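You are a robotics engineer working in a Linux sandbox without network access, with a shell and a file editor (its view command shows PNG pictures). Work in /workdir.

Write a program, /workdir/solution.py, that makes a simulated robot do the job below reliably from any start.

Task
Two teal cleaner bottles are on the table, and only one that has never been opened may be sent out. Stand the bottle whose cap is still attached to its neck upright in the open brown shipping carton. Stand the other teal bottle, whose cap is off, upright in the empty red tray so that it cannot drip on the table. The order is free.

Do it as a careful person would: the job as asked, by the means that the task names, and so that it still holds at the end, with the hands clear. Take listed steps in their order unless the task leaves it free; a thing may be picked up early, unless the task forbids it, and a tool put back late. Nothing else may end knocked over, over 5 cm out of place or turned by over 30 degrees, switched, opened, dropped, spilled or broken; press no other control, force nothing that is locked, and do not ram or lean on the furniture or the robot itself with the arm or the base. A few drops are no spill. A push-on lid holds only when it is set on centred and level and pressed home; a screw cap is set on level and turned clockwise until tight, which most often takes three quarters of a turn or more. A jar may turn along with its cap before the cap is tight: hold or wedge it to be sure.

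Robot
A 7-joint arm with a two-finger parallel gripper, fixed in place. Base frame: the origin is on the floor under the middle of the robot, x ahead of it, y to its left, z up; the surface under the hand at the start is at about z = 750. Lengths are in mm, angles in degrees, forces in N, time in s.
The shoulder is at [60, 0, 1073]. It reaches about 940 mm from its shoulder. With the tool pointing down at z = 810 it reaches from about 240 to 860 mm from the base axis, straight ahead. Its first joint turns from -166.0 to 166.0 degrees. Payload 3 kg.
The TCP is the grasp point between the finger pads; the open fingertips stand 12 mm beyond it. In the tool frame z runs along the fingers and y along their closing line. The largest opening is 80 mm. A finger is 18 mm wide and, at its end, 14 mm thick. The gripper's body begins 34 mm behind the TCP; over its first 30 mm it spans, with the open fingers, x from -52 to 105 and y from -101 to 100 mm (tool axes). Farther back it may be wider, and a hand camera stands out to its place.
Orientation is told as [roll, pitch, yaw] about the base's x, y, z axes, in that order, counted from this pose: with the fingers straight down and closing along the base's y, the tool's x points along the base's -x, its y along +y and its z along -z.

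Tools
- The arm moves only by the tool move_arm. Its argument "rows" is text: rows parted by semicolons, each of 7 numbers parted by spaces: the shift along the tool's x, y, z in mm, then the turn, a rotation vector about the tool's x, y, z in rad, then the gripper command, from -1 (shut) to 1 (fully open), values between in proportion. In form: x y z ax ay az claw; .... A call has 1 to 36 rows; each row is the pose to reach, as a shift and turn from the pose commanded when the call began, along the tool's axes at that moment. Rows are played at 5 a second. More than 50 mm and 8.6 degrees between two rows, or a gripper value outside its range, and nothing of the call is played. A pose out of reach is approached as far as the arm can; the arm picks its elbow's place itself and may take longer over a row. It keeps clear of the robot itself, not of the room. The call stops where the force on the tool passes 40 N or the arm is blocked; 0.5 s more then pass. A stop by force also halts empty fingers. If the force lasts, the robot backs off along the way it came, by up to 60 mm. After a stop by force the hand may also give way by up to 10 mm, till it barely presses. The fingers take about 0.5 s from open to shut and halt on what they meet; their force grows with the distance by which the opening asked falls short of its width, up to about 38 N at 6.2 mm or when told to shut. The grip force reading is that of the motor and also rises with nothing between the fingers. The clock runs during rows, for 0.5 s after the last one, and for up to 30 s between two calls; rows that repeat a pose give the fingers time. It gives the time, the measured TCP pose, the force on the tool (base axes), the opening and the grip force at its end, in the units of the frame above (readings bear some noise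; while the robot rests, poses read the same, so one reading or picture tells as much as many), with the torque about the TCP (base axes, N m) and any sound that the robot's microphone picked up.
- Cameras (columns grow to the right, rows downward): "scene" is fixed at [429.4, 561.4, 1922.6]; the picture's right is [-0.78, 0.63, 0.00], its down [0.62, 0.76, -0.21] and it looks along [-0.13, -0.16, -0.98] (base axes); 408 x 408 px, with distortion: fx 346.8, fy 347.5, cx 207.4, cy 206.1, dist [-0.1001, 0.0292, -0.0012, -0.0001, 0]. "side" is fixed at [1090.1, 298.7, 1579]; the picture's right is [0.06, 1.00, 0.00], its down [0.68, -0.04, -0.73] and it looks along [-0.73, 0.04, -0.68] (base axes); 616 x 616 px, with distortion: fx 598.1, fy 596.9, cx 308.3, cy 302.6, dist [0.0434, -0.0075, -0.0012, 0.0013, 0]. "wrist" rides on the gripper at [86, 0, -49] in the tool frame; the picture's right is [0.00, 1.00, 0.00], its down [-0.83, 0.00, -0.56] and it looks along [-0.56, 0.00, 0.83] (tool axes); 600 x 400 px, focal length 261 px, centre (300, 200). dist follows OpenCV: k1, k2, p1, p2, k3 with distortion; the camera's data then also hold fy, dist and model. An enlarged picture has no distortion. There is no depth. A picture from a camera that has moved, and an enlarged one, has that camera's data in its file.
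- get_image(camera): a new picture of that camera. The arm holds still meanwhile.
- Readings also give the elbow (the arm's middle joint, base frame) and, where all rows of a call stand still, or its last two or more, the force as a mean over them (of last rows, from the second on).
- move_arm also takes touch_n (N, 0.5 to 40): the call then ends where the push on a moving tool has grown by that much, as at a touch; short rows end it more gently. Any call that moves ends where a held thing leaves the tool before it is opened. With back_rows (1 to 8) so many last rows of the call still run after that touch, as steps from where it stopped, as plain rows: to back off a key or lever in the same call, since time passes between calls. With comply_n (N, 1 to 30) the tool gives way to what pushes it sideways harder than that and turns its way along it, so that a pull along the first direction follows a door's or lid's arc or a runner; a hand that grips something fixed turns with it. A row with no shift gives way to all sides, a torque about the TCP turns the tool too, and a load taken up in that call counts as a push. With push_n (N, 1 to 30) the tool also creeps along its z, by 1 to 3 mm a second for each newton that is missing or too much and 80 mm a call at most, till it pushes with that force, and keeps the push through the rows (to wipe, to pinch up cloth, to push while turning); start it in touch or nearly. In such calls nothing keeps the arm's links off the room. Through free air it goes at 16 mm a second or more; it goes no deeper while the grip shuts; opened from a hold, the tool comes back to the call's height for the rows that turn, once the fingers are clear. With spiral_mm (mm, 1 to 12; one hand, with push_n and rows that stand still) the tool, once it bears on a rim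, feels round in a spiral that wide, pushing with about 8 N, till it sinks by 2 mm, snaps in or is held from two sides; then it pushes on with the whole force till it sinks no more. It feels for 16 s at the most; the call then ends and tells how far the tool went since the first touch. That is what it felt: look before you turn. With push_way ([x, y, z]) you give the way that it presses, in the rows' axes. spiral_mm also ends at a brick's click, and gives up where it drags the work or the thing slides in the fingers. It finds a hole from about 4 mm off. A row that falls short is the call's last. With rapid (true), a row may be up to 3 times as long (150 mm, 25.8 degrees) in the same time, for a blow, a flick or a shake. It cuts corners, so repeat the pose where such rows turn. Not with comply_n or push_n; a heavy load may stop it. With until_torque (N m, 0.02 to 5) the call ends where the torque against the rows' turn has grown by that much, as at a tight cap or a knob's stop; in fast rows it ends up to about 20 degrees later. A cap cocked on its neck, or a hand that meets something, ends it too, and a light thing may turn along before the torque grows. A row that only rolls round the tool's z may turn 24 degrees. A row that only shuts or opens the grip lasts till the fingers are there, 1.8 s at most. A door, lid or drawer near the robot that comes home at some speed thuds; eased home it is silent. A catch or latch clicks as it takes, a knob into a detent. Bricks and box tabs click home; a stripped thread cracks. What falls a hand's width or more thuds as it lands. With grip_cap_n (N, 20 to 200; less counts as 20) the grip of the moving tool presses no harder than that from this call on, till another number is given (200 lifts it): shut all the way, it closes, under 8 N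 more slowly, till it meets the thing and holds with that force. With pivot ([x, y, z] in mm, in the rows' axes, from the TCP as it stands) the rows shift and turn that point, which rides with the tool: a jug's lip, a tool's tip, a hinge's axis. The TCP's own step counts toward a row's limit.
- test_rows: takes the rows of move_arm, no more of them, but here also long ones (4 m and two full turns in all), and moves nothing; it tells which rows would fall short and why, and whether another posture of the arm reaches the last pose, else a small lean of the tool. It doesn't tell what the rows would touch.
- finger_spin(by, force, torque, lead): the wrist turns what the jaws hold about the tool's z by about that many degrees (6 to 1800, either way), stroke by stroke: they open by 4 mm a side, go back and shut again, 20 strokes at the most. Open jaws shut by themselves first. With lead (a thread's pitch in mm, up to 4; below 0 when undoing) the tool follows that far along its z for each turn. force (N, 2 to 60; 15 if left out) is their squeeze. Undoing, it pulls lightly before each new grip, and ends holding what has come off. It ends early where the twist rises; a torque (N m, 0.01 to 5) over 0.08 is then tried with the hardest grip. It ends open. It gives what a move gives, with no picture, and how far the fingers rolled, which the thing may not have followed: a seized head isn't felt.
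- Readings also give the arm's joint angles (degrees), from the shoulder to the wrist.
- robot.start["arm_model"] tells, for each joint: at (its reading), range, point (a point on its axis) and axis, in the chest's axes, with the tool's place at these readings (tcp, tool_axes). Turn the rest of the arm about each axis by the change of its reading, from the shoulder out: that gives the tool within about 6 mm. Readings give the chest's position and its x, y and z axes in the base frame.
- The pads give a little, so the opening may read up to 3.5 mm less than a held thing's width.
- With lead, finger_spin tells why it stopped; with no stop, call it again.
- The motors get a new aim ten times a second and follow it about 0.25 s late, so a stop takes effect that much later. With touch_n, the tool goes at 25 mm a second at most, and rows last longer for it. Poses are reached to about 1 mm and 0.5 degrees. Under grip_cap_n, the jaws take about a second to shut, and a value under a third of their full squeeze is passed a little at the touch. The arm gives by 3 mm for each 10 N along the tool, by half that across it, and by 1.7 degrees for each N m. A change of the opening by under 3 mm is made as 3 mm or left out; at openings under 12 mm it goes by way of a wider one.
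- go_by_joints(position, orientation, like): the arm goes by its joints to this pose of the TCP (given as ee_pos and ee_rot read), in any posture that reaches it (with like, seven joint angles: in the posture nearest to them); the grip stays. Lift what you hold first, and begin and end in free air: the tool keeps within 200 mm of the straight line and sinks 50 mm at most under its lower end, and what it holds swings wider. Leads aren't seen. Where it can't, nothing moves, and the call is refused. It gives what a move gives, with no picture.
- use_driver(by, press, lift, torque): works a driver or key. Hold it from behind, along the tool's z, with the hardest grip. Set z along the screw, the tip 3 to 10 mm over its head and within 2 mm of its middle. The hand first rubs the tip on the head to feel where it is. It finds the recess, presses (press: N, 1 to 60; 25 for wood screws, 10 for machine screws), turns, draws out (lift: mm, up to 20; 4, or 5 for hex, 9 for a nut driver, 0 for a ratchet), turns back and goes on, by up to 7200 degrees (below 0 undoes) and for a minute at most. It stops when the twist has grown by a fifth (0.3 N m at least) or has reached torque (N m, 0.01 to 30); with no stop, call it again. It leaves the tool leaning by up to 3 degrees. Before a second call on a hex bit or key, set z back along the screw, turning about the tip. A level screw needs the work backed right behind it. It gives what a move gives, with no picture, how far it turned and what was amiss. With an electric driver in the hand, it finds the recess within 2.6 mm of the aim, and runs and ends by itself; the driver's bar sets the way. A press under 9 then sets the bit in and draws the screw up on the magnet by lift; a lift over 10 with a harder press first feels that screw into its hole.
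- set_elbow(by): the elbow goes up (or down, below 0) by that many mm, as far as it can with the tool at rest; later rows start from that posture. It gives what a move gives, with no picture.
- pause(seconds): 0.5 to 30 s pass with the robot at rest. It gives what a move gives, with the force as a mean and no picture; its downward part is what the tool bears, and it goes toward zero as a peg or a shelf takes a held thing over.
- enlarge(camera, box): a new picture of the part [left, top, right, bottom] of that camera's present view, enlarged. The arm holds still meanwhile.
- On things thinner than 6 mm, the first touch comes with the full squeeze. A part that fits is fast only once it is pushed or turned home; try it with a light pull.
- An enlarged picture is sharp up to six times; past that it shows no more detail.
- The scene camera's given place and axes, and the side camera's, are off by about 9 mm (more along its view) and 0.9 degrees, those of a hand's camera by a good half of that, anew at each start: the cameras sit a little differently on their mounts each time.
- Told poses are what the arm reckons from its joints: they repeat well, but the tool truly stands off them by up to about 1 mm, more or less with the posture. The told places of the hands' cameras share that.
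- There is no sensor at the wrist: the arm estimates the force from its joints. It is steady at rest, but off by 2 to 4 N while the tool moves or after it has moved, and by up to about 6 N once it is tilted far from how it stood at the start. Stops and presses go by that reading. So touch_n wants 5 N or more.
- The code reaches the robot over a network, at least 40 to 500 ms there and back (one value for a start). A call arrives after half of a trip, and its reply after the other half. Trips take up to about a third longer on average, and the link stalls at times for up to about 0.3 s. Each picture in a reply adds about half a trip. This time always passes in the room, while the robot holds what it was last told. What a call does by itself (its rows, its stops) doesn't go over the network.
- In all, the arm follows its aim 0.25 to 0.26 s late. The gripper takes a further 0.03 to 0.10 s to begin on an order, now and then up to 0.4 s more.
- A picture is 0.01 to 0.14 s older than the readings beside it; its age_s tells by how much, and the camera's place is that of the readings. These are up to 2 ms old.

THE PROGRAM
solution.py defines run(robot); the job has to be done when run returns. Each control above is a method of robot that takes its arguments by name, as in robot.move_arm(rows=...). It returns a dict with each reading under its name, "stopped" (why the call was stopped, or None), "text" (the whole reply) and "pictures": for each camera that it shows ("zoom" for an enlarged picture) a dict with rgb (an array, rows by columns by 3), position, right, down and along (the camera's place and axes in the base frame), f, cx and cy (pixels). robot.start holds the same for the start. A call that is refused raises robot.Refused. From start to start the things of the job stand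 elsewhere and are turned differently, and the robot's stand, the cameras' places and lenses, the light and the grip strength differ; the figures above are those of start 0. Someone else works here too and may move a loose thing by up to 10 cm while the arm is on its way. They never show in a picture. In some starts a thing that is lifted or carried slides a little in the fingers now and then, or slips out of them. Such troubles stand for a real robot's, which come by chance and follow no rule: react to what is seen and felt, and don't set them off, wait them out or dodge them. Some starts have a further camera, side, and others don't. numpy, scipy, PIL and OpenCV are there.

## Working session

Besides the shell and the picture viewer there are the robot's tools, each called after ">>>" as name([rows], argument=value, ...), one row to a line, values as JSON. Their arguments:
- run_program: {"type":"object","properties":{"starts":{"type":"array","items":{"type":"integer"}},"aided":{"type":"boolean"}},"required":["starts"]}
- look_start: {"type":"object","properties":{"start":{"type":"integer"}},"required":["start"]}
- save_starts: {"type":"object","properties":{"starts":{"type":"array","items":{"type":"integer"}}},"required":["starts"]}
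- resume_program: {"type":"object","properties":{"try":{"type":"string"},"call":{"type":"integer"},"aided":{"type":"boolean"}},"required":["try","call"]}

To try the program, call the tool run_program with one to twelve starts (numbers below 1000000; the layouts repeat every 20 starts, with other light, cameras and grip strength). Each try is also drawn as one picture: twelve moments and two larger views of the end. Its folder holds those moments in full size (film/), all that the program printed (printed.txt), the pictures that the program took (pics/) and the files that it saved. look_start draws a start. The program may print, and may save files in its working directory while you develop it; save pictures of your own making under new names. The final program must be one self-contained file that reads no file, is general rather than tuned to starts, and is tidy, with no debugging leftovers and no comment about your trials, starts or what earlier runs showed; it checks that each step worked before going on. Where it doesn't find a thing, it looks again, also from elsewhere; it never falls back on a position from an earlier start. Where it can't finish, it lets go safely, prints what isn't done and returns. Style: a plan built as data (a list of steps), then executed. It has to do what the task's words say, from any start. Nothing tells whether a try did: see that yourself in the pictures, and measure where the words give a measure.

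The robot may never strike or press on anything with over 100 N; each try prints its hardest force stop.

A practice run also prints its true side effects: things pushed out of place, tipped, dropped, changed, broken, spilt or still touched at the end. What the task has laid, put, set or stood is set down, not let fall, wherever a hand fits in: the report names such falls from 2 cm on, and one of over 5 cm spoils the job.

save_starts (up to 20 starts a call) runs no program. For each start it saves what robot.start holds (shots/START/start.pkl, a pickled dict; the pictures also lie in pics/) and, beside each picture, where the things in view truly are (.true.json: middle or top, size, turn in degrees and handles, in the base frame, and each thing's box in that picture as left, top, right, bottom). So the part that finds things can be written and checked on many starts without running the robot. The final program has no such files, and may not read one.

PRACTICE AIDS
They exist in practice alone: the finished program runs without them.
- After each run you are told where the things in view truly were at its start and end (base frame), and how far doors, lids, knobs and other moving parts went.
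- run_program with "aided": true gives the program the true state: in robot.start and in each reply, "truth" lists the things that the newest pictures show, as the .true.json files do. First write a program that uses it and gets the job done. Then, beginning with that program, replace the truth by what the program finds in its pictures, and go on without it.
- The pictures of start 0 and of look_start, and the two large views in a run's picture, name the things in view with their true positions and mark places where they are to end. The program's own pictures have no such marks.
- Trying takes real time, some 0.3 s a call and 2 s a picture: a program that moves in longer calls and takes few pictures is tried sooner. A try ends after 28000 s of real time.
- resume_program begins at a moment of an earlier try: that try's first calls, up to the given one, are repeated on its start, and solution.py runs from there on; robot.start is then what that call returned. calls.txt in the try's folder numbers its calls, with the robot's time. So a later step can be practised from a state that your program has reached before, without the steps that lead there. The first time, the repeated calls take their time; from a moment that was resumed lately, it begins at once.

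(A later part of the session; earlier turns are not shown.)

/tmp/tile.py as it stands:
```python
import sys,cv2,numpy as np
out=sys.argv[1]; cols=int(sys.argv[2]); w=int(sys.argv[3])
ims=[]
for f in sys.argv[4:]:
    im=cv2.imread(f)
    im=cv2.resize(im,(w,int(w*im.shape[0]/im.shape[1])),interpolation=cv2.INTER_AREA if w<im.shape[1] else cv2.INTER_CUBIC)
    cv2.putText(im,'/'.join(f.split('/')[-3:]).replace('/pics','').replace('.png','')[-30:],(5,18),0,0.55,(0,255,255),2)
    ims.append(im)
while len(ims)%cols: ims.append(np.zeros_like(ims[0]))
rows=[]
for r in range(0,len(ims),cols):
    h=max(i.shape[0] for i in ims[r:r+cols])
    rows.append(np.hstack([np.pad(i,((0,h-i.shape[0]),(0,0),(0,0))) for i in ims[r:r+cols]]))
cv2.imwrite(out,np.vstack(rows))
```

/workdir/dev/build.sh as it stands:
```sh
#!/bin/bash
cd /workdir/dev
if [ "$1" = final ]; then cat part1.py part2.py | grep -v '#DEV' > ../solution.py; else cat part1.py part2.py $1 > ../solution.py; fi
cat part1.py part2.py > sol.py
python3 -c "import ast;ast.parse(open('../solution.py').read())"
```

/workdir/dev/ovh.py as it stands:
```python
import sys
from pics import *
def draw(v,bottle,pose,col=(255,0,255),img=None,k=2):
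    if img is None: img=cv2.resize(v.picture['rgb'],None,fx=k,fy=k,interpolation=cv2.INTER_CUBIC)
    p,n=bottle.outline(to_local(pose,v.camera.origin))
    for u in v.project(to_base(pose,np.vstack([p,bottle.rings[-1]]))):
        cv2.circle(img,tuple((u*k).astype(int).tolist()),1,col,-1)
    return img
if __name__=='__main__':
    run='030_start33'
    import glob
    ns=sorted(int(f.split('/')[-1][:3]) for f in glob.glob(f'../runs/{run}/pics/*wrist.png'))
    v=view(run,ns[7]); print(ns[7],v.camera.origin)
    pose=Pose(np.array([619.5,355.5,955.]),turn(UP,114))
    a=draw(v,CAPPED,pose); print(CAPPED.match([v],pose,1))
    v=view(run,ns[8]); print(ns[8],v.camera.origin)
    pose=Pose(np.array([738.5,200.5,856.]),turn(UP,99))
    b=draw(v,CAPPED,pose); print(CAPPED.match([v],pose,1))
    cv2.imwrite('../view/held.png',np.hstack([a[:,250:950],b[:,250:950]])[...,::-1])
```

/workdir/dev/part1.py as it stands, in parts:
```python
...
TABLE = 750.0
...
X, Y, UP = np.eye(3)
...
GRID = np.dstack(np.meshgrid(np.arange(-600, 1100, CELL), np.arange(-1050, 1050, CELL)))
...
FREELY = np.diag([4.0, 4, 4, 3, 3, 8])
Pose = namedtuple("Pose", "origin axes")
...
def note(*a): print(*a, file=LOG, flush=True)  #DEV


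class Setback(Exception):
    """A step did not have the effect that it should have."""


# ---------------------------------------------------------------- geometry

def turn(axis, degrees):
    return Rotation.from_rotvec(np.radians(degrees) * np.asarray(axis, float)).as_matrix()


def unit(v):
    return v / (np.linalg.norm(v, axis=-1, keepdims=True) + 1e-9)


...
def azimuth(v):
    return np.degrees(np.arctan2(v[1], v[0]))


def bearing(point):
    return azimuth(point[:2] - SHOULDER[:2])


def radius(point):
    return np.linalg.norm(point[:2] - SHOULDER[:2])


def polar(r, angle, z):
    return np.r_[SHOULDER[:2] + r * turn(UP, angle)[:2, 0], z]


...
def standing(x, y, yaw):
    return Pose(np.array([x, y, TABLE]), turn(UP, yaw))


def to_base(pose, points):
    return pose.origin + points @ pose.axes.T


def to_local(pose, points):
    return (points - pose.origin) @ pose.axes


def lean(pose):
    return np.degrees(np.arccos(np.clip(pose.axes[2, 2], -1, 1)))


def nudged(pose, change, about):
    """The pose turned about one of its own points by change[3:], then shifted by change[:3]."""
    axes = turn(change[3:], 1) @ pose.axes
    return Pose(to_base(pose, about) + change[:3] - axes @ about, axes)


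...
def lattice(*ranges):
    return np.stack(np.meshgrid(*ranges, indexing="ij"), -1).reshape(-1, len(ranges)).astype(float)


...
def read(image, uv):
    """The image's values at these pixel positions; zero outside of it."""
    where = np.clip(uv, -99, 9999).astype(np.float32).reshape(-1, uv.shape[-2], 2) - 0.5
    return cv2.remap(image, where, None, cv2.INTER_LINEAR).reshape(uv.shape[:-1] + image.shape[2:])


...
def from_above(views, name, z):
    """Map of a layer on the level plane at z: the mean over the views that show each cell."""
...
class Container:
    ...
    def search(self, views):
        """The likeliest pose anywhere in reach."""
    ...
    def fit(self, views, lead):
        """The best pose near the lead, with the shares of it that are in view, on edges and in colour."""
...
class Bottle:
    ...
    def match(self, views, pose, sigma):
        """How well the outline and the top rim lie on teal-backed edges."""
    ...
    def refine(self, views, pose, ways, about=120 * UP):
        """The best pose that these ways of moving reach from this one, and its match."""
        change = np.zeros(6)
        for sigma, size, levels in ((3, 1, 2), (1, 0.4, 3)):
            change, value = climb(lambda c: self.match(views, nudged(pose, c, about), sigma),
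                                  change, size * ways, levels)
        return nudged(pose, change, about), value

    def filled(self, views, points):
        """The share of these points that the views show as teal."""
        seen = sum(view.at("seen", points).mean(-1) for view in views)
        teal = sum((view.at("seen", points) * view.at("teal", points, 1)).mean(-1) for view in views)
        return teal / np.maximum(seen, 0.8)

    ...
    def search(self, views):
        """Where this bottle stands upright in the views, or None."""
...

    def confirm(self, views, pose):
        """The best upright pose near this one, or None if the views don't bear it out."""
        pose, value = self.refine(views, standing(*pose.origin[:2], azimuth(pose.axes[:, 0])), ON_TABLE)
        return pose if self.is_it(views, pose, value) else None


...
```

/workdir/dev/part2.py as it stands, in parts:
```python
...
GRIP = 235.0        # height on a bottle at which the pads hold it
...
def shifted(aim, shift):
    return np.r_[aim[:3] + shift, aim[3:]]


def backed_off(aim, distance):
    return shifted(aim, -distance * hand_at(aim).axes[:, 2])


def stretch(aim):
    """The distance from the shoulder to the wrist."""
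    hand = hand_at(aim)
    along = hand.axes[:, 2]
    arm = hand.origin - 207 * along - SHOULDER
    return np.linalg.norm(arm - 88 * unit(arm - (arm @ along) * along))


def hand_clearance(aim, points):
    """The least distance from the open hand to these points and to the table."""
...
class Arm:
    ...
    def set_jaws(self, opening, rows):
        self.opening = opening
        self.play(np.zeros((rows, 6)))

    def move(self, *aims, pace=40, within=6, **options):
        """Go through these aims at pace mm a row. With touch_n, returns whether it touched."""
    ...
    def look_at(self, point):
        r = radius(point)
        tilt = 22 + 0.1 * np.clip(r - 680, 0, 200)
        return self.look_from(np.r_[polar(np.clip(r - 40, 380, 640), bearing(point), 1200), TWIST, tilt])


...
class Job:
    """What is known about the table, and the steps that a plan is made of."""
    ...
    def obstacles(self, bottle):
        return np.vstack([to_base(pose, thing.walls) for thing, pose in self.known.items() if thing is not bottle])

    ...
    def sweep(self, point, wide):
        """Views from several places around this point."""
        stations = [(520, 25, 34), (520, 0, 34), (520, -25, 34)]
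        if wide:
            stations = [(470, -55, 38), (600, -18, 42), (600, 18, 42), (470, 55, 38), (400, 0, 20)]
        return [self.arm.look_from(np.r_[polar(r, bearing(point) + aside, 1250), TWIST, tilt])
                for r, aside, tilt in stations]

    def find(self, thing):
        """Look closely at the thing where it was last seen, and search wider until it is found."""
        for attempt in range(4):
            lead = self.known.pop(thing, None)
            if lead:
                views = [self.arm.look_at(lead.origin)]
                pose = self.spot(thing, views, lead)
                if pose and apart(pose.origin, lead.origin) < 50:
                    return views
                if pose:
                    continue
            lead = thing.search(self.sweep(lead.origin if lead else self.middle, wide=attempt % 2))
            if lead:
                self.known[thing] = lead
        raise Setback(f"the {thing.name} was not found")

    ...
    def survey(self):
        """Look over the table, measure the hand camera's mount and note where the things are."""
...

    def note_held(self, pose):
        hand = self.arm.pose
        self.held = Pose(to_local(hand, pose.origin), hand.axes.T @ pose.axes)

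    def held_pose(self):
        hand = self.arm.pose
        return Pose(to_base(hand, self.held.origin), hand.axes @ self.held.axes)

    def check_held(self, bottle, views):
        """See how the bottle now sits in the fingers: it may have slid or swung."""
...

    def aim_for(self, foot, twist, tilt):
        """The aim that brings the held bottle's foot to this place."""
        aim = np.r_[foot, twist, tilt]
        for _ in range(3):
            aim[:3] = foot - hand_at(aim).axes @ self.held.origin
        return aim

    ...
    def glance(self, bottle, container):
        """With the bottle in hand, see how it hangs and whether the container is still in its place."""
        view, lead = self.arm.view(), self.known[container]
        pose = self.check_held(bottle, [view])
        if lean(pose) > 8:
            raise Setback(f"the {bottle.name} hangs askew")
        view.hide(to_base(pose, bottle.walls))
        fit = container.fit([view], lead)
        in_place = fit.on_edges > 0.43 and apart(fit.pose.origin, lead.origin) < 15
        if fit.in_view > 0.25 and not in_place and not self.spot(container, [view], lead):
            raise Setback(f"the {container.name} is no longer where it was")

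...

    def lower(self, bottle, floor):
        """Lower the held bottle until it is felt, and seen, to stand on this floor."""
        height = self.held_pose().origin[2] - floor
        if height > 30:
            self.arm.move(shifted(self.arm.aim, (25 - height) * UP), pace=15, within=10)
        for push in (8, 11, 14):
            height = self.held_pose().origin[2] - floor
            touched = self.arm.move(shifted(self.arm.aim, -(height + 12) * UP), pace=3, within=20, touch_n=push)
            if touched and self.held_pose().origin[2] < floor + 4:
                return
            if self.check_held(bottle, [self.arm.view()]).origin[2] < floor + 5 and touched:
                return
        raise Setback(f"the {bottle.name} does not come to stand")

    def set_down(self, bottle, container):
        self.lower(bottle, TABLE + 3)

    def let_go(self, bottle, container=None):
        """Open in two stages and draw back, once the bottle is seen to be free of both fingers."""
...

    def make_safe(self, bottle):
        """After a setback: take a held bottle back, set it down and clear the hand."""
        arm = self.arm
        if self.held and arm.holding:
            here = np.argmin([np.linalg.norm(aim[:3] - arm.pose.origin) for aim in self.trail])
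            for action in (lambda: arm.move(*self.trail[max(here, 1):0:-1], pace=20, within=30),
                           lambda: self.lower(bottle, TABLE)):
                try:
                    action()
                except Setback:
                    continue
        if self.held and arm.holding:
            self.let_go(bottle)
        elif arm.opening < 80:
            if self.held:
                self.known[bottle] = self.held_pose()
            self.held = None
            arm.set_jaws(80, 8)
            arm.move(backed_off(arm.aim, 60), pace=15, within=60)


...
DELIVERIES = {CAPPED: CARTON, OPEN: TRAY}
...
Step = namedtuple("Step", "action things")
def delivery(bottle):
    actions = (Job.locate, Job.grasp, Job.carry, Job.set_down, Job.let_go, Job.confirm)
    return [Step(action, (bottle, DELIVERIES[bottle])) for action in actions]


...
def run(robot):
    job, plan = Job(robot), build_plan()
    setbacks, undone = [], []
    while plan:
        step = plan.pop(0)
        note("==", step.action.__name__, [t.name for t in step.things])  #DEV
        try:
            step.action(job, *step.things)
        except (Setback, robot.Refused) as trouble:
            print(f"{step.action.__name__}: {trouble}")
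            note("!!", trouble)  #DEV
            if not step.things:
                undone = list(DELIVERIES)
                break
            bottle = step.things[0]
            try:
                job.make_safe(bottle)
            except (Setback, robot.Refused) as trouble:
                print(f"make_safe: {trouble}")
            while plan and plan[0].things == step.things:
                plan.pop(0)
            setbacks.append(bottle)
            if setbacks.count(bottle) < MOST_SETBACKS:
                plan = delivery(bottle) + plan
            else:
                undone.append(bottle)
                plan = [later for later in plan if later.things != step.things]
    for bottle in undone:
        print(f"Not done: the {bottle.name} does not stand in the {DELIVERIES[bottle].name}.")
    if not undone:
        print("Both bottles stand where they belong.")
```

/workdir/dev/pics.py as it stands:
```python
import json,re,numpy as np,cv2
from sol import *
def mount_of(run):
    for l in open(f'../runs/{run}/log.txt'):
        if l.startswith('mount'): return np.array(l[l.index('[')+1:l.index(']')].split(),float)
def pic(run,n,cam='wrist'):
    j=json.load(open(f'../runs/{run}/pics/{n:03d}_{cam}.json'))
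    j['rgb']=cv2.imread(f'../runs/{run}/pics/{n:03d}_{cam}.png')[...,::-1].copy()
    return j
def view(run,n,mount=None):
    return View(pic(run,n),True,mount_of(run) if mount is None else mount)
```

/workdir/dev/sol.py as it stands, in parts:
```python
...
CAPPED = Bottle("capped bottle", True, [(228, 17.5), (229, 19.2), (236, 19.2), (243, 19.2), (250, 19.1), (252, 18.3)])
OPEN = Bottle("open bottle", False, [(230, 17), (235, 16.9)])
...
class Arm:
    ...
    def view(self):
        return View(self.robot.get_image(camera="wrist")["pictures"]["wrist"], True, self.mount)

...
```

View /workdir/view/lying.png

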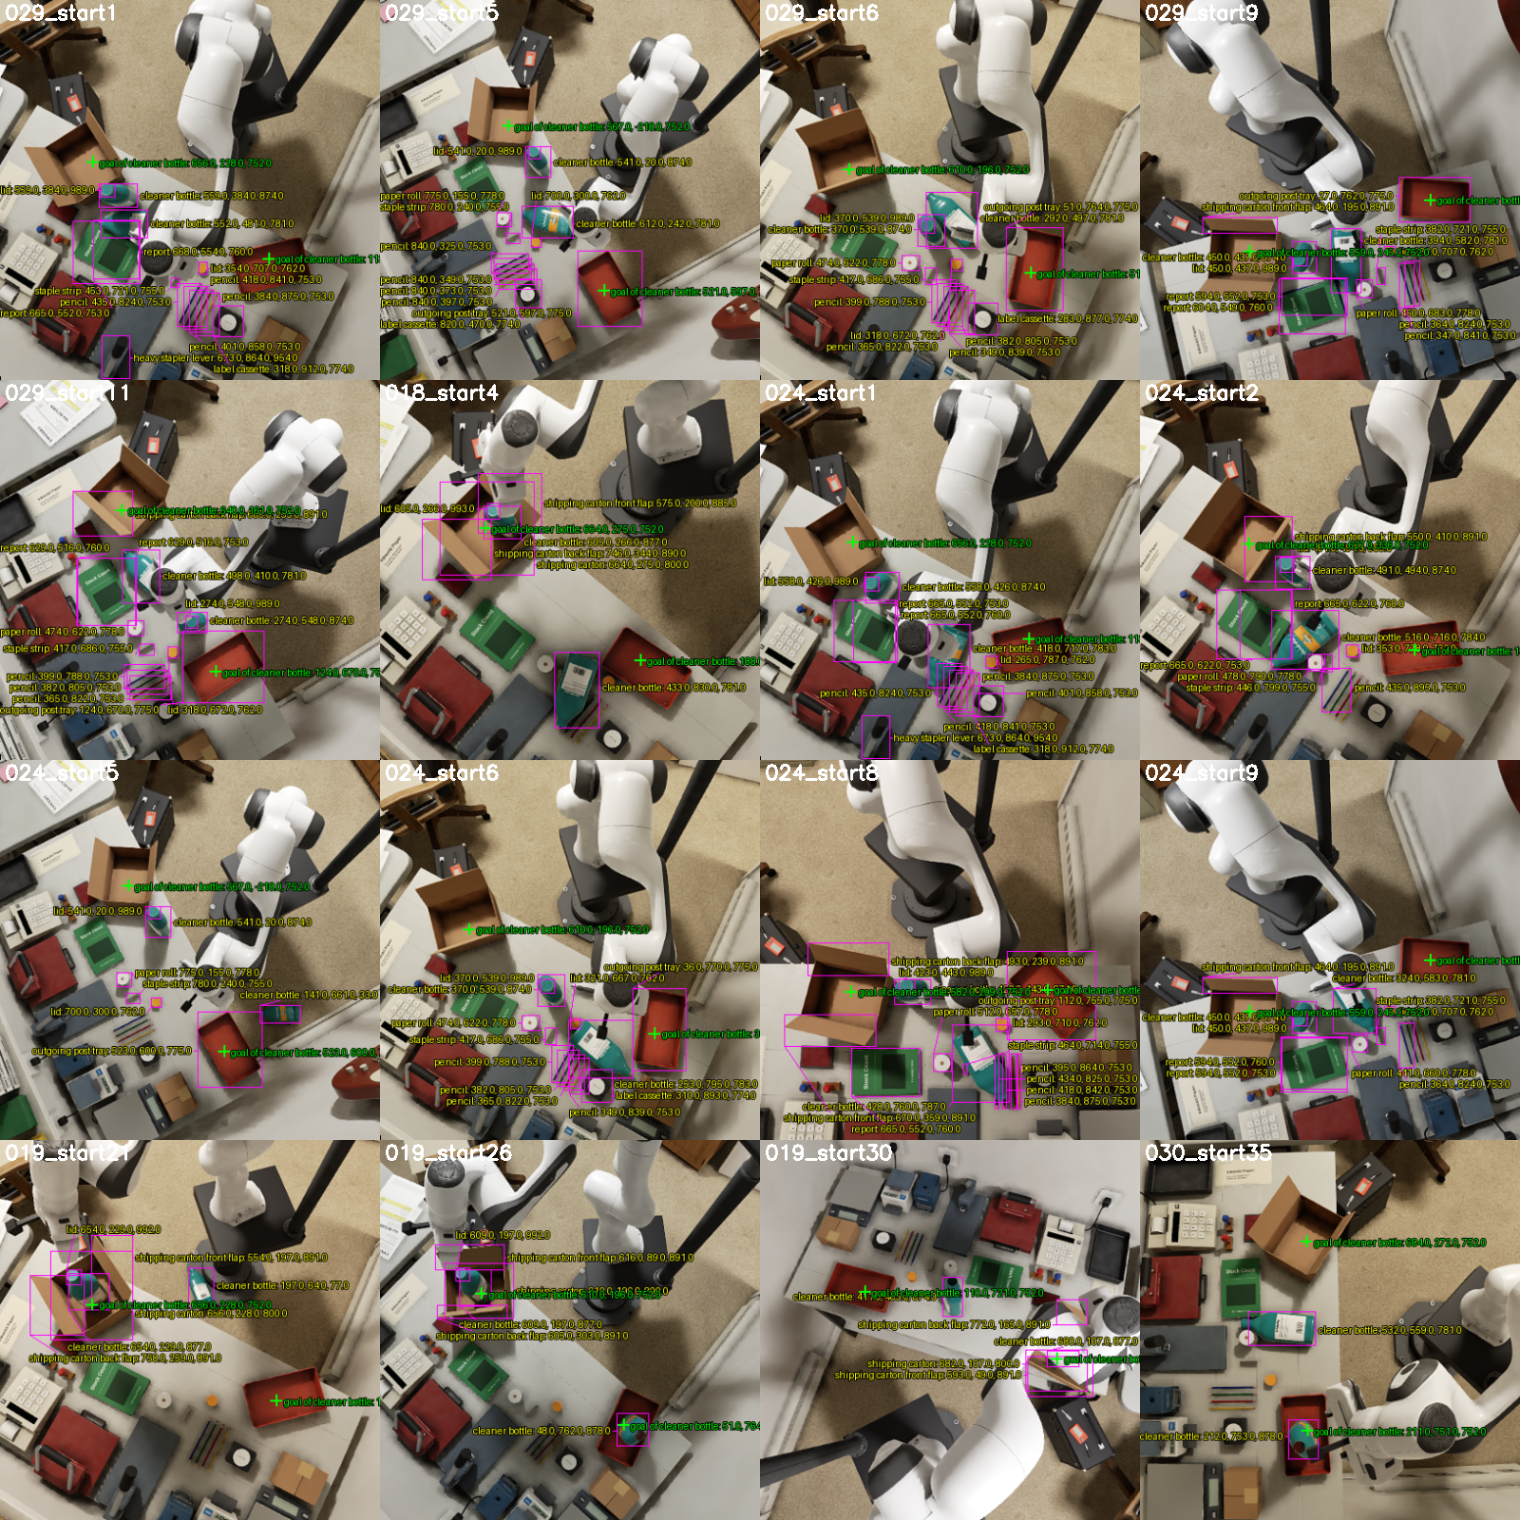

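```bash
cd /workdir/dev; cat > exp12.py <<'E'


def run(robot):
    r = robot.pause(seconds=20)
    r = robot.get_image(camera="scene")
    print([t for t in r["truth"] if t["name"] == "cleaner bottle"])
E
./build.sh exp12.py; cat exp11.py
```

```text
def run(robot):
    arm = Arm(robot)
    p = arm.pose.origin
    arm.opening = 0; arm.play([[0,0,4,0,0,0]]*2); arm.set_jaws(80, 1)
    for k in range(6):
        r = robot.get_image(camera="wrist")
        bs = [t for t in r.get("truth") or [] if t["name"] == "cleaner bottle"]
        t = min(bs, key=lambda t: np.hypot(t["centre"][0] - p[0], t["centre"][1] - p[1])) if bs else None
        note(k, t and (t["centre"], t["tilt"], t["yaw"]))
```

>>> resume_program(try="runs/029_start9", call=61, aided=true)

```text
start 9: the program ran to its end; ended at 111 s after 2 calls; force stops 0; side effects: floor cleaner tipped; floor cleaner was dropped, not set down; picture: runs/031_start9/film.png
truly, at the start (base frame, mm): cleaner bottle middle [450.0, 437.0, 874.0], turned -167.0 degrees; shipping carton top [559.0, 245.0, 752.0], turned -62.0 degrees; cleaner bottle middle [279.0, 501.0, 874.0], turned 124.0 degrees; outgoing post tray top [27.0, 762.0, 752.0], turned -65.0 degrees; lid middle [450.0, 437.0, 989.0], turned -167.0 degrees; shipping carton front flap middle [464.0, 195.0, 891.0], turned to 115.0 degrees (shut 0.0, open 130.0); lid middle [283.0, 707.0, 762.0], turned -135.0 degrees; paper roll middle [438.0, 658.0, 778.0], turned -135.0 degrees; shipping carton middle [559.0, 245.0, 800.0], turned -62.0 degrees; shipping carton back flap middle [653.0, 294.0, 891.0], turned to 115.0 degrees (shut 0.0, open 130.0)
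truly, at the end (base frame, mm): cleaner bottle middle [450.0, 437.0, 874.0], turned -167.0 degrees; shipping carton top [559.0, 245.0, 752.0], turned -62.0 degrees; cleaner bottle middle [396.0, 580.0, 781.0], turned 124.0 degrees; outgoing post tray top [27.0, 762.0, 752.0], turned -65.0 degrees; lid middle [450.0, 437.0, 989.0], turned -167.0 degrees; lid middle [283.0, 707.0, 762.0], turned -135.0 degrees; paper roll middle [450.0, 683.0, 778.0], turned -127.0 degrees; staple strip middle [382.0, 721.0, 755.0], turned -45.0 degrees; shipping carton front flap middle [464.0, 195.0, 891.0], turned to 115.0 degrees (shut 0.0, open 130.0); report middle [594.0, 552.0, 753.0], turned -135.0 degrees; report middle [604.0, 549.0, 760.0], turned -132.0 degrees; pencil middle [364.0, 824.0, 753.0], turned -45.0 degrees; pencil middle [347.0, 841.0, 753.0], turned -45.0 degrees; outgoing post tray middle [27.0, 762.0, 775.0], turned -155.0 degrees
truly, parts that move: shipping carton front flap turns from 0 (shut) to 130 (open) degrees: 115 at the start, 115 to 115 on the way, 115 at the end; shipping carton back flap turns from 0 (shut) to 130 (open) degrees: 115 at the start, 115 to 115 on the way, 115 at the end
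[{'name': 'cleaner bottle', 'centre': [450.0, 437.0, 874.0], 'size': [100.0, 62.0, 248.0], 'yaw': -167.0, 'tilt': 0, 'foot_top_z': [750.0, 998.0]}, {'name': 'cleaner bottle', 'centre': [396.0, 580.0, 781.0], 'size': [100.0, 62.0, 248.0], 'yaw': 124.0, 'tilt': 90, 'foot_top_z': [747.0, 815.0]}]
```

```bash
cd /workdir/dev; python3 - <<'E'
s=open('part1.py').read()
s=s.replace('''def to_base(pose, points):''','''def tipped(heading, angle):
    """The pose of a bottle that has tipped this far over its broad side, with its shoulder over the origin."""
    axes = turn(UP, heading - 90) @ turn(X, -angle)
    return Pose(np.r_[-180 * axes[:2, 2], TABLE + 30 * np.sin(np.radians(angle))], axes)


def to_base(pose, points):''',1)
s=s.replace('''    def confirm(self, views, pose):
        """The best upright pose near this one''','''    def search_fallen(self, views):
        """Where a bottle like this one lies or leans in the views, or None."""
        teal = np.maximum(from_above(views, "teal", TABLE + 50), from_above(views, "teal", TABLE + 150))
        spots = GRID[::2, ::2][(teal > 0.2)[::2, ::2]][:10000]
        if not len(spots):
            return None
        shifts, leads = np.c_[spots, np.zeros(len(spots))], []
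        unlabelled = (self.rings[[1, 6, 8, 9, 10, -2], ::6] * [0.8, 0.8, 1]).reshape(-1, 3)
        for heading, angle in lattice(np.arange(0, 360, 12), [30, 50, 70, 88]):
            pose = tipped(heading, angle)
            fill = self.filled(views, shifts[:, None] + to_base(pose, unlabelled))
            for shift in shifts[np.argsort(-fill)[:3]]:
                leads.append(Pose(pose.origin + shift, pose.axes))
        leads.sort(key=lambda lead: -self.match(views, lead, 4))
        fits = [self.refine(views, lead, FREELY) for lead in leads[:8]]
        for pose, value in fits: note("fallen?", np.round(to_base(pose, 124 * UP)), round(lean(pose)), round(azimuth(pose.axes[:, 2])), round(value, 2))  #DEV
        pose, value = max(fits, key=lambda fit: fit[1] * (lean(fit[0]) > 8))
        return pose if value > 0.7 and lean(pose) > 8 else None

    def confirm(self, views, pose):
        """The best upright pose near this one''',1)
open('part1.py','w').write(s)
E
./build.sh; cat > tf.py <<'E'
import sys,glob,time
from pics import *
from ovh import draw
def wr(run): return sorted(int(f.split('/')[-1][:3]) for f in glob.glob(f'../runs/{run}/pics/*wrist.png'))
for run in ('030_start35','018_start4','019_start30'):
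    ns=wr(run)
    print(run,[(n,np.round(pic(run,n)['position']).astype(int).tolist()) for n in ns[:40] if pic(run,n)['position'][2]>1300][:24])
E
python3 tf.py
```

```text
030_start35 [(5, [132, 557, 1339]), (8, [361, 475, 1339]), (10, [534, 303, 1339]), (32, [213, 542, 1339]), (34, [428, 425, 1339]), (37, [572, 230, 1339]), (39, [566, 23, 1342]), (42, [543, 404, 1345]), (44, [211, 609, 1345]), (47, [-134, 467, 1343]), (49, [314, 387, 1327]), (52, [132, 557, 1339]), (54, [361, 474, 1340]), (57, [533, 302, 1338]), (59, [564, 23, 1343]), (62, [541, 405, 1345]), (64, [211, 608, 1345]), (67, [-134, 465, 1342]), (69, [314, 385, 1326]), (74, [132, 557, 1337]), (77, [361, 473, 1340]), (79, [534, 303, 1340]), (81, [566, 23, 1343]), (84, [543, 404, 1345])]
018_start4 [(5, [144, 557, 1340]), (8, [371, 470, 1339]), (10, [540, 294, 1339]), (93, [77, 565, 1340]), (95, [314, 504, 1337]), (98, [502, 349, 1340]), (100, [567, 15, 1342]), (102, [551, 397, 1343]), (105, [225, 609, 1344]), (107, [-125, 471, 1342]), (110, [322, 382, 1326]), (112, [144, 558, 1339]), (114, [372, 470, 1339]), (117, [540, 295, 1340]), (119, [565, 14, 1342]), (121, [550, 395, 1345]), (124, [224, 608, 1344]), (126, [-124, 473, 1343]), (128, [322, 381, 1326])]
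019_start30 [(4, [216, 540, 1340]), (7, [429, 426, 1339]), (9, [573, 229, 1340])]
```

```bash
cd /workdir/dev; cat > tf.py <<'E'
import sys,glob,time
import sol
from pics import *
sol.note=print
for run,ns,b in (('030_start35',(32,34,37),CAPPED),('030_start35',(39,42,44,47,49),CAPPED),('018_start4',(93,95,98),OPEN),('030_start35',(5,8,10),CAPPED),('030_start33',(4,7,9),OPEN)):
    vs=[view(run,n) for n in ns]
    t=time.time(); p=b.search_fallen(vs); print(run,p is not None,time.time()-t)
E
python3 tf.py
```

```text
fallen? [307. 641. 840.] 70 -48 0.57
fallen? [526. 556. 788.] 91 36 0.93
fallen? [526. 556. 790.] 92 36 0.93
fallen? [527. 555. 783.] 88 37 0.96
fallen? [296. 650. 826.] 78 -47 0.64
fallen? [320. 659. 822.] 73 -61 0.56
fallen? [320. 659. 822.] 73 -61 0.56
fallen? [318. 633. 838.] 57 -56 0.59
030_start35 True 1.3529930114746094
fallen? [527. 555. 783.] 88 36 0.86
fallen? [527. 554. 781.] 88 37 0.88
fallen? [527. 554. 781.] 88 37 0.88
fallen? [399. 550. 852.] 56 152 0.6
fallen? [530. 553. 784.] 91 39 0.88
fallen? [348. 594. 874.] 31 -84 0.42
fallen? [519. 571. 782.] 88 27 0.52
fallen? [519. 571. 782.] 88 27 0.52
030_start35 True 2.3493456840515137
fallen? [437. 833. 784.] 96 68 1.08
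fallen? [433. 824. 786.] 91 65 1.03
fallen? [437. 832. 780.] 93 67 1.1
fallen? [438. 834. 780.] 94 68 1.08
fallen? [438. 834. 780.] 94 68 1.08
fallen? [518. 863. 787.] 87 171 0.48
fallen? [518. 876. 790.] 88 180 0.5
fallen? [524. 900. 781.] 89 -168 0.55
018_start4 True 1.4378666877746582
fallen? [367. 482. 892.] 27 -40 0.72
fallen? [388. 510. 820.] 76 -59 0.53
fallen? [308. 643. 851.] 70 -50 0.54
fallen? [291. 632. 863.] 61 -47 0.51
fallen? [295. 629. 843.] 53 -45 0.43
fallen? [385. 507. 813.] 77 -57 0.53
fallen? [358. 459. 891.] 26 -14 0.71
fallen? [306. 641. 852.] 70 -48 0.55
030_start35 True 1.5367317199707031
fallen? [325. 673. 876.] 28 -61 0.58
fallen? [322. 669. 854.] 33 -84 0.49
fallen? [623. 402. 852.] 51 -87 0.47
fallen? [323. 695. 860.] 50 -91 0.55
fallen? [325. 673. 878.] 29 -60 0.58
fallen? [657. 358. 851.] 41 172 0.4
fallen? [325. 672. 877.] 30 -57 0.53
fallen? [625. 358. 880.] 19 -152 0.58
030_start33 False 1.4194996356964111
```

```bash
cd /workdir/dev; cp part2.py part2_v30.py; python3 - <<'E'
s=open('part1.py').read()
s=s.replace("return pose if value > 0.7 and lean(pose) > 8 else None","return pose if value > 0.78 and lean(pose) > 8 else None")
s=s.replace('''    """A step did not have the effect that it should have."""
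''','''    """A step did not have the effect that it should have."""


class Fallen(Setback):
    """A bottle was found lying or leaning."""
''')
open('part1.py','w').write(s)

s=open('part2.py').read()
s=s.replace('''            lead = thing.search(self.sweep(lead.origin if lead else self.middle, wide=attempt % 2))
            if lead:
                self.known[thing] = lead
''','''            views = self.sweep(lead.origin if lead else self.middle, wide=attempt % 2)
            lead = thing.search(views) or thing in DELIVERIES and thing.search_fallen(views)
            if lead:
                self.known[thing] = lead
                if lean(lead) > 0:
                    raise Fallen(f"the {thing.name} has fallen over")
''')
a=s.index('    def note_held(self, pose):'); b=s.index('    def aim_for(')
s=s[:a]+'''    def note_held(self, pose):
        hand = self.arm.pose
        self.held = Pose(to_local(hand, pose.origin), hand.axes.T @ pose.axes)

    def held_pose(self):
        hand = self.arm.pose
        return Pose(to_base(hand, self.held.origin), hand.axes @ self.held.axes)

'''+s[b:]
s=s.replace('''        pose = self.check_held(bottle, [view])
        if lean(pose) > 8:
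''','''        pose, value = bottle.refine([view], self.held_pose(), FREELY / 2, about=GRIP * UP)
        note("held", np.round(pose.origin - self.held_pose().origin, 1), round(lean(pose), 1), round(value, 2))  #DEV
        if value > 0.5 and lean(pose) > 9:
''')
a=s.index('    def lower(self'); b=s.index('    def set_down(')
s=s[:a]+'''    def lower(self, bottle, floor):
        """Lower the held bottle until it is felt to stand on this floor; it may have slid down in the fingers."""
        def height():
            return self.held_pose().origin[2] - floor

        if height() > 35:
            self.arm.move(shifted(self.arm.aim, (30 - height()) * UP), pace=15, within=10)
        before = np.inf
        for push in (8, 10, 12, 14):
            touched = self.arm.move(shifted(self.arm.aim, -(height() + 12) * UP), pace=3, within=20, touch_n=push)
            if touched and (height() < 4 or before - 3 < height() < 24):
                return
            before = height()
        raise Setback(f"the {bottle.name} does not come to stand")

'''+s[b:]
s=s.replace('''    def make_safe(self, bottle):''','''    def fallen_grip(self, bottle, pose):
        """An aim for the neck of a fallen bottle, with the fingers closing level and the hand off the rest."""
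        neck = to_base(pose, (GRIP - 3) * UP) + 3 * UP
        points = np.vstack([self.obstacles(bottle), to_base(pose, bottle.rings[:10].reshape(-1, 3))])
        twists = (azimuth(pose.axes[:, 2]) - bearing(neck) + [280, 100]) % 360 - 280
        aims = [np.r_[neck, twist, tilt] for twist, tilt in lattice(twists[twists < 10], np.arange(-40, 41, 5))]

        def merit(aim):
            room = min(hand_clearance(backed_off(aim, distance), points) for distance in (0, 50, 100))
            return min(room, 5) + min(710 - stretch(aim), 0) / 2 - abs(aim[4]) / 20 - (aim[3] < -190)

        aim = max(aims, key=merit)
        note("fallen grip", np.round(aim), round(merit(aim), 1), round(stretch(aim)))  #DEV
        if merit(aim) < -8:
            raise Setback(f"the neck of the fallen {bottle.name} cannot be reached")
        return aim

    def stand_up(self, bottle, container):
        """Take a fallen bottle by its neck and raise it over the edge of its foot, which turns it in the fingers."""
        arm, pose = self.arm, self.known[bottle]
        views = [arm.look_at(to_base(pose, 150 * UP))]
        for distance in (150, 70):
            aim = self.fallen_grip(bottle, pose)
            if distance > 100:
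                arm.move(np.r_[polar(min(radius(aim), 700), bearing(aim), 1130), aim[3:]], within=40)
            arm.move(backed_off(aim, distance), within=20)
            views.append(arm.view())
            pose, value = bottle.refine(views, pose, FREELY)
            note("fallen", np.round(to_base(pose, 124 * UP)), round(lean(pose)), round(azimuth(pose.axes[:, 2])), round(value, 2))  #DEV
            if value < 0.6:
                raise Setback(f"the fallen {bottle.name} is no longer where it was")
        aim = self.fallen_grip(bottle, pose)
        arm.set_jaws(bottle.neck_width + 22, 2)
        arm.move(backed_off(aim, 50), pace=15, within=20)
        arm.move(aim, pace=6, touch_n=15)
        arm.set_jaws(0, 4)
        if abs(arm.reply["width"] - bottle.neck_width) > 4:
            raise Setback(f"the fingers did not close on the neck of the fallen {bottle.name}")
        hinge = unit(np.cross(pose.axes[:, 2], UP))
        foot = bottle.rings[0, to_base(pose, bottle.rings[0])[:, 2].argmin()]
        foot = pose.axes.T @ np.cross(hinge, pose.axes[:, 2]) * -np.linalg.norm(foot)
        neck, heading = to_local(pose, arm.pose.origin), bearing(aim) + aim[3]
        aims = []
        for share in np.linspace(0, 1, 19)[1:]:
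            raised = nudged(pose, np.r_[0, 0, 0, share * lean(pose) * hinge], foot)
            point = to_base(raised, neck)
            aims.append(np.r_[point, heading - bearing(point), (1 - share) * aim[4]])
        for k in range(0, 18, 3):  #DEV
            arm.move(*aims[k:k + 3], pace=12, within=15)  #DEV
            tr = [t for t in self.robot.get_image(camera="scene").get("truth") or [] if t["name"] == "cleaner bottle"]  #DEV
            note([(t["centre"], t["tilt"]) for t in tr], round(lean(pose) * (1 - (k + 3) / 18)))  #DEV
        self.note_held(standing(*raised.origin[:2], azimuth(raised.axes[:, 0])))
        self.let_go(bottle)

    def make_safe(self, bottle):''')
s=s.replace('''                plan = delivery(bottle) + plan
''','''                remedy = [Step(Job.stand_up, step.things)] if isinstance(trouble, Fallen) else []
                plan = remedy + delivery(bottle) + plan
''')
s=s.replace('''            except (Setback, robot.Refused) as trouble:
                print(f"make_safe: {trouble}")''','''            except (Setback, robot.Refused) as further:
                print(f"make_safe: {further}")''')
open('part2.py','w').write(s)
E
cat > exp13.py <<'E'


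def run(robot):
    job = Job(robot)
    job.arm.set_jaws(80, 2)
    job.survey()
    b = OPEN if CAPPED in job.known else CAPPED
    try:
        job.find(b)
    except Fallen:
        job.stand_up(b, None)
    job.find(b)
E
./build.sh exp13.py; grep -n "" ../runs/030_start35/calls.txt | sed -n 15,24p | cut -c1-80
```

```text
15:15 30.5 s move_arm
16:16 32.4 s move_arm
17:17 34.2 s move_arm
18:18 36.9 s move_arm
19:19 38.9 s move_arm
20:20 41.4 s move_arm
21:21 41.6 s get_image
22:22 44.3 s move_arm
23:23 44.5 s get_image
24:24 47.0 s move_arm
```

>>> resume_program(try="runs/029_start9", call=61, aided=true)

```text
start 9: the program crashed; ended at 128 s after 25 calls; force stops 0; side effects: floor cleaner tipped; floor cleaner was dropped, not set down; picture: runs/032_start9/film.png
truly, at the start (base frame, mm): cleaner bottle middle [450.0, 437.0, 874.0], turned -167.0 degrees; shipping carton top [559.0, 245.0, 752.0], turned -62.0 degrees; cleaner bottle middle [279.0, 501.0, 874.0], turned 124.0 degrees; outgoing post tray top [27.0, 762.0, 752.0], turned -65.0 degrees; lid middle [450.0, 437.0, 989.0], turned -167.0 degrees; shipping carton front flap middle [464.0, 195.0, 891.0], turned to 115.0 degrees (shut 0.0, open 130.0); lid middle [283.0, 707.0, 762.0], turned -135.0 degrees; paper roll middle [438.0, 658.0, 778.0], turned -135.0 degrees; shipping carton middle [559.0, 245.0, 800.0], turned -62.0 degrees; shipping carton back flap middle [653.0, 294.0, 891.0], turned to 115.0 degrees (shut 0.0, open 130.0)
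truly, at the end (base frame, mm): cleaner bottle middle [450.0, 437.0, 874.0], turned -167.0 degrees; shipping carton top [559.0, 245.0, 752.0], turned -62.0 degrees; cleaner bottle middle [396.0, 580.0, 781.0], turned 124.0 degrees; outgoing post tray top [27.0, 762.0, 752.0], turned -65.0 degrees; paper roll middle [452.0, 681.0, 778.0], turned -126.0 degrees; staple strip middle [382.0, 721.0, 755.0], turned -45.0 degrees; report middle [594.0, 552.0, 753.0], turned -135.0 degrees; report middle [604.0, 549.0, 760.0], turned -132.0 degrees; lid middle [283.0, 707.0, 762.0], turned -135.0 degrees; pencil middle [364.0, 824.0, 753.0], turned -45.0 degrees; pencil middle [347.0, 841.0, 753.0], turned -45.0 degrees; heavy stapler middle [590.0, 852.0, 802.0], turned -45.0 degrees; lid middle [450.0, 437.0, 989.0], turned -167.0 degrees; pencil middle [330.0, 858.0, 753.0], turned -45.0 degrees; heavy stapler lever middle [602.0, 864.0, 954.0], turned to -0.0 degrees (shut 0.0, open 32.0); hole punch chad tray middle [759.0, 710.0, 757.0], slid to 0.0 (shut 0.0, open 120.0)
truly, parts that move: shipping carton front flap turns from 0 (shut) to 130 (open) degrees: 115 at the start, 115 to 115 on the way, 115 at the end; shipping carton back flap turns from 0 (shut) to 130 (open) degrees: 115 at the start, 115 to 115 on the way, 115 at the end; heavy stapler lever turns from 0 (shut) to 32 (open) degrees: -0 at the start, -0 to -0 on the way, -0 at the end; hole punch lever turns from 0 (shut) to 34 (open) degrees: -0 at the start, -0 to -0 on the way, -0 at the end; hole punch chad tray slides from 0 (shut) to 120 (open) mm: 0 at the start, 0 to 0 on the way, 0 at the end
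Traceback (most recent call last):
  File "solution.py", line 990, in run
    job.find(b)
    ~~~~~~~~^^^
  File "solution.py", line 680, in find
    raise Fallen(f"the {thing.name} has fallen over")
<run_path>.Fallen: the open bottle has fallen over

During handling of the above exception, another exception occurred:

Traceback (most recent call last):
  File "solution.py", line 992, in run
    job.stand_up(b, None)
    ~~~~~~~~~~~~^^^^^^^^^
  File "solution.py", line 894, in stand_up
    raise Setback(f"the fingers did not close on the neck of the fallen {bottle.name}")
<run_path>.Setback: the fingers did not close on the neck of the fallen open bottle
```

```bash
cd /workdir/runs; tail -22 032_start9/log.txt | cut -c1-170; ls 032_start9/pics/*wrist.png | tail -2; wc -l ../solution.py; python3 /tmp/tile.py ../view/a.png 2 700 $(ls 032_start9/pics/*wrist.png | tail -2)
```

```text
open bottle [433.2 420.4 750. ] 84 0.0 match 0.27 shade 0.91
fallen? [400. 579. 780.] 87 34 0.85
fallen? [400. 579. 780.] 87 34 0.85
fallen? [399. 579. 778.] 85 34 0.84
fallen? [440. 456. 864.] 32 -41 0.61
fallen? [439. 456. 867.] 30 -38 0.59
fallen? [399. 579. 778.] 85 34 0.84
fallen? [443. 456. 863.] 31 -43 0.59
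fallen? [400. 580. 781.] 87 35 0.87
   115.9 [392.2, 548.0, 1199.7, -15.3, 23.8] F [-1.0, -3.3, 1.5] w 80.2 7  
fallen grip [488. 641. 789. -22.   0.] 5.0 687
   118.0 [449.2, 581.6, 1129.7, -21.6, -0.2] F [2.0, -1.3, 0.5] w 80.2 6  
   120.0 [488.2, 641.3, 939.5, -21.7, -0.2] F [0.4, -1.6, 1.1] w 80.2 7  
fallen [397. 579. 781.] 89 35 1.1
fallen grip [486. 640. 785. -22.   0.] 5.0 685
   121.7 [485.1, 640.4, 855.6, -21.8, 0.0] F [3.5, 0.2, 1.4] w 80.2 4  
fallen [396. 579. 781.] 89 35 1.21
fallen grip [485. 640. 785. -22.   0.] 5.0 685
   123.2 [485.1, 640.5, 855.8, -21.8, 0.0] F [3.7, 0.1, 1.7] w 55.9 2  
   124.5 [485.5, 640.5, 835.4, -21.8, 0.0] F [0.8, -0.7, 1.3] w 55.9 3  
   126.4 [485.8, 641.5, 819.0, -21.6, 0.1] F [2.3, -1.3, 4.0] w 55.9 10 stopped in row 6: the force on the tool changed by as much as was aske 
   128.2 [485.1, 640.2, 818.5, -21.6, 0.1] F [0.7, -0.2, 1.9] w 0.0 4  
032_start9/pics/099_wrist.png
032_start9/pics/101_wrist.png
993 ../solution.py
```

View /workdir/view/a.png

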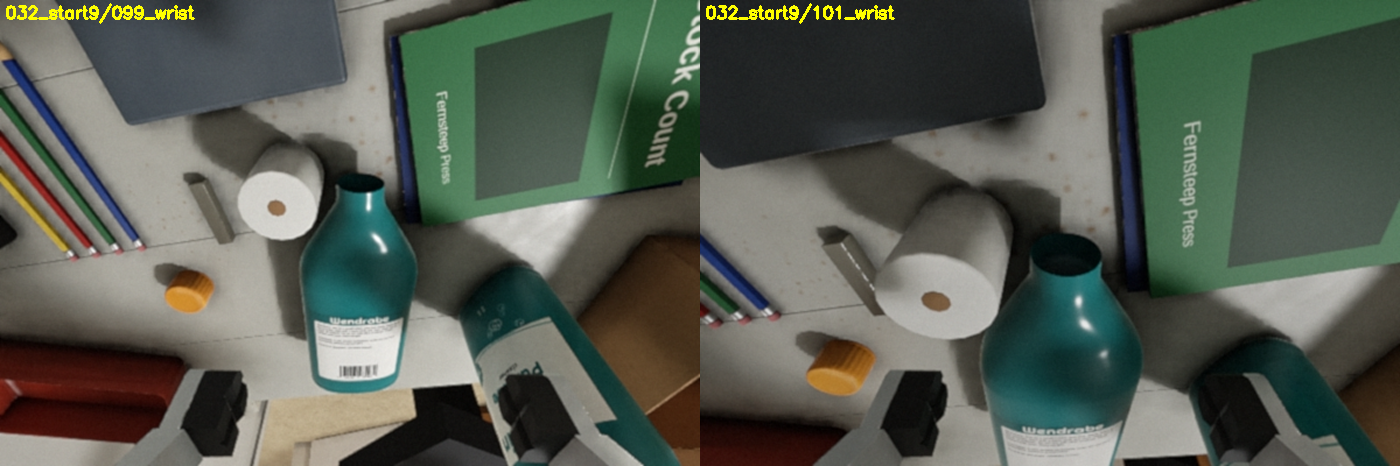

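```bash
cd /workdir/runs; python3 - <<'E'
import glob,re
for f in sorted(glob.glob('01[89]_*/log.txt')+glob.glob('020_*/log.txt')+glob.glob('030_*/log.txt')):
    L=open(f).read().split('\n'); cur=None; out=[]
    for i,l in enumerate(L):
        if l.startswith('== carry') or l.startswith('== lift'):
            cur='C' if 'capped' in l else 'O'; out.append(cur); t0=L[i-1].split()[0]; p0=re.search(r'\[(.*?)\]',L[i-1])
        if l.startswith('!!') and 'slipped' in l and out:
            p=re.search(r'\[(.*?)\]',L[i-1])
            try:
                a=[float(x) for x in p.group(1).split(',')]; b=[float(x) for x in p0.group(1).split(',')]
                out[-1]+=f"x(d{((a[0]-b[0])**2+(a[1]-b[1])**2)**.5:.0f},z{a[2]-b[2]:.0f})"
            except Exception: out[-1]+='x'
    if any('x' in o for o in out): print(f.split('/')[0],' '.join(out))
E
cat ../dev/exp8.py | head -50
```

```text
018_start4 Cx(d6,z72) C C Ox(d1,z74)
019_start21 C Ox(d5,z73) Ox(d192,z74)
019_start26 C Ox(d1,z73) O
019_start30 C O O O O O Ox(d13,z74)
030_start35 Cx(d23,z74) Ox(d1,z74) Ox(d1,z74) O
030_start38 C Ox(d4,z72) O
030_start39 C Ox(d26,z73) O


def truth_of(robot, near, cam="wrist"):
    tr = robot.get_image(camera=cam).get("truth") or []
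    bs = [t for t in tr if t["name"] == "cleaner bottle"]
    if not bs: return None
    return min(bs, key=lambda t: np.hypot(t["centre"][0] - near[0], t["centre"][1] - near[1]))

def run(robot):
    job = Job(robot); arm = job.arm
    job.survey()
    p = job.known[OPEN].origin[:2]
    arm.look_at(job.known[OPEN].origin)
    t = truth_of(robot, p)
    rng = np.random.default_rng(int(p[0] * 7))
    k0 = int(rng.integers(4))
    for k in range(20):
        limited, tilt = (k + k0) % 2, 15 * (((k + k0) // 2) % 2)
        p = np.array(t["centre"][:2], float)
        aim = np.r_[p, 985, TWIST, tilt]
        if stretch(shifted(aim, 74 * UP)) > 700: note("too far"); break
        arm.move(backed_off(aim, 50)); arm.move(aim, pace=15)
        arm.set_jaws(32 if limited else 0, 5)
        w, f = arm.reply["width"], arm.reply["gripper_force"]
        lost = False
        for rows in ([[*to_local(arm.pose, arm.pose.origin + 18.5 * min(i, 4) * UP), 0, 0, 0] for i in range(1, 17)],):
            stop = arm.play(rows)
        hand = arm.pose
        h = hand.origin[2] - 985
        w2, f2 = arm.reply["width"], arm.reply["gripper_force"]
        if not stop and w2 > 25:
            t2 = truth_of(robot, p)
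            lost = t2["centre"][2] < 900
            slide = 874 + h - t2["centre"][2]
            if not lost:
                stop = arm.play([[*to_local(arm.pose, arm.pose.origin - (h - slide) * min(i, 5) / 5 * UP), 0, 0, 0] for i in range(1, 7)])
                lost = bool(stop); h = arm.pose.origin[2] - 985
        else:
            lost, slide = True, -1
        arm.set_jaws(42, 3); arm.set_jaws(80, 6)
        arm.move(np.r_[p, 1075, TWIST, tilt], within=30)
        t = truth_of(robot, p)
        d = np.array(t["centre"][:2]) - p
        f_, s_ = turn(UP, bearing(aim) + TWIST)[:2, :2].T @ d
        note(f"RES lim {limited} tilt {tilt} w {w} f {f} -> {w2} {f2} stop {bool(stop)} lost {int(lost)} h {h:.0f} slide {slide:.0f} fwd {f_:.1f} side {s_:.1f} tiltend {t['tilt']} relyaw {(t['yaw'] - bearing(aim) - TWIST) % 180:.0f}")
        if t["tilt"] > 10 or t["centre"][2] < 860: break
```

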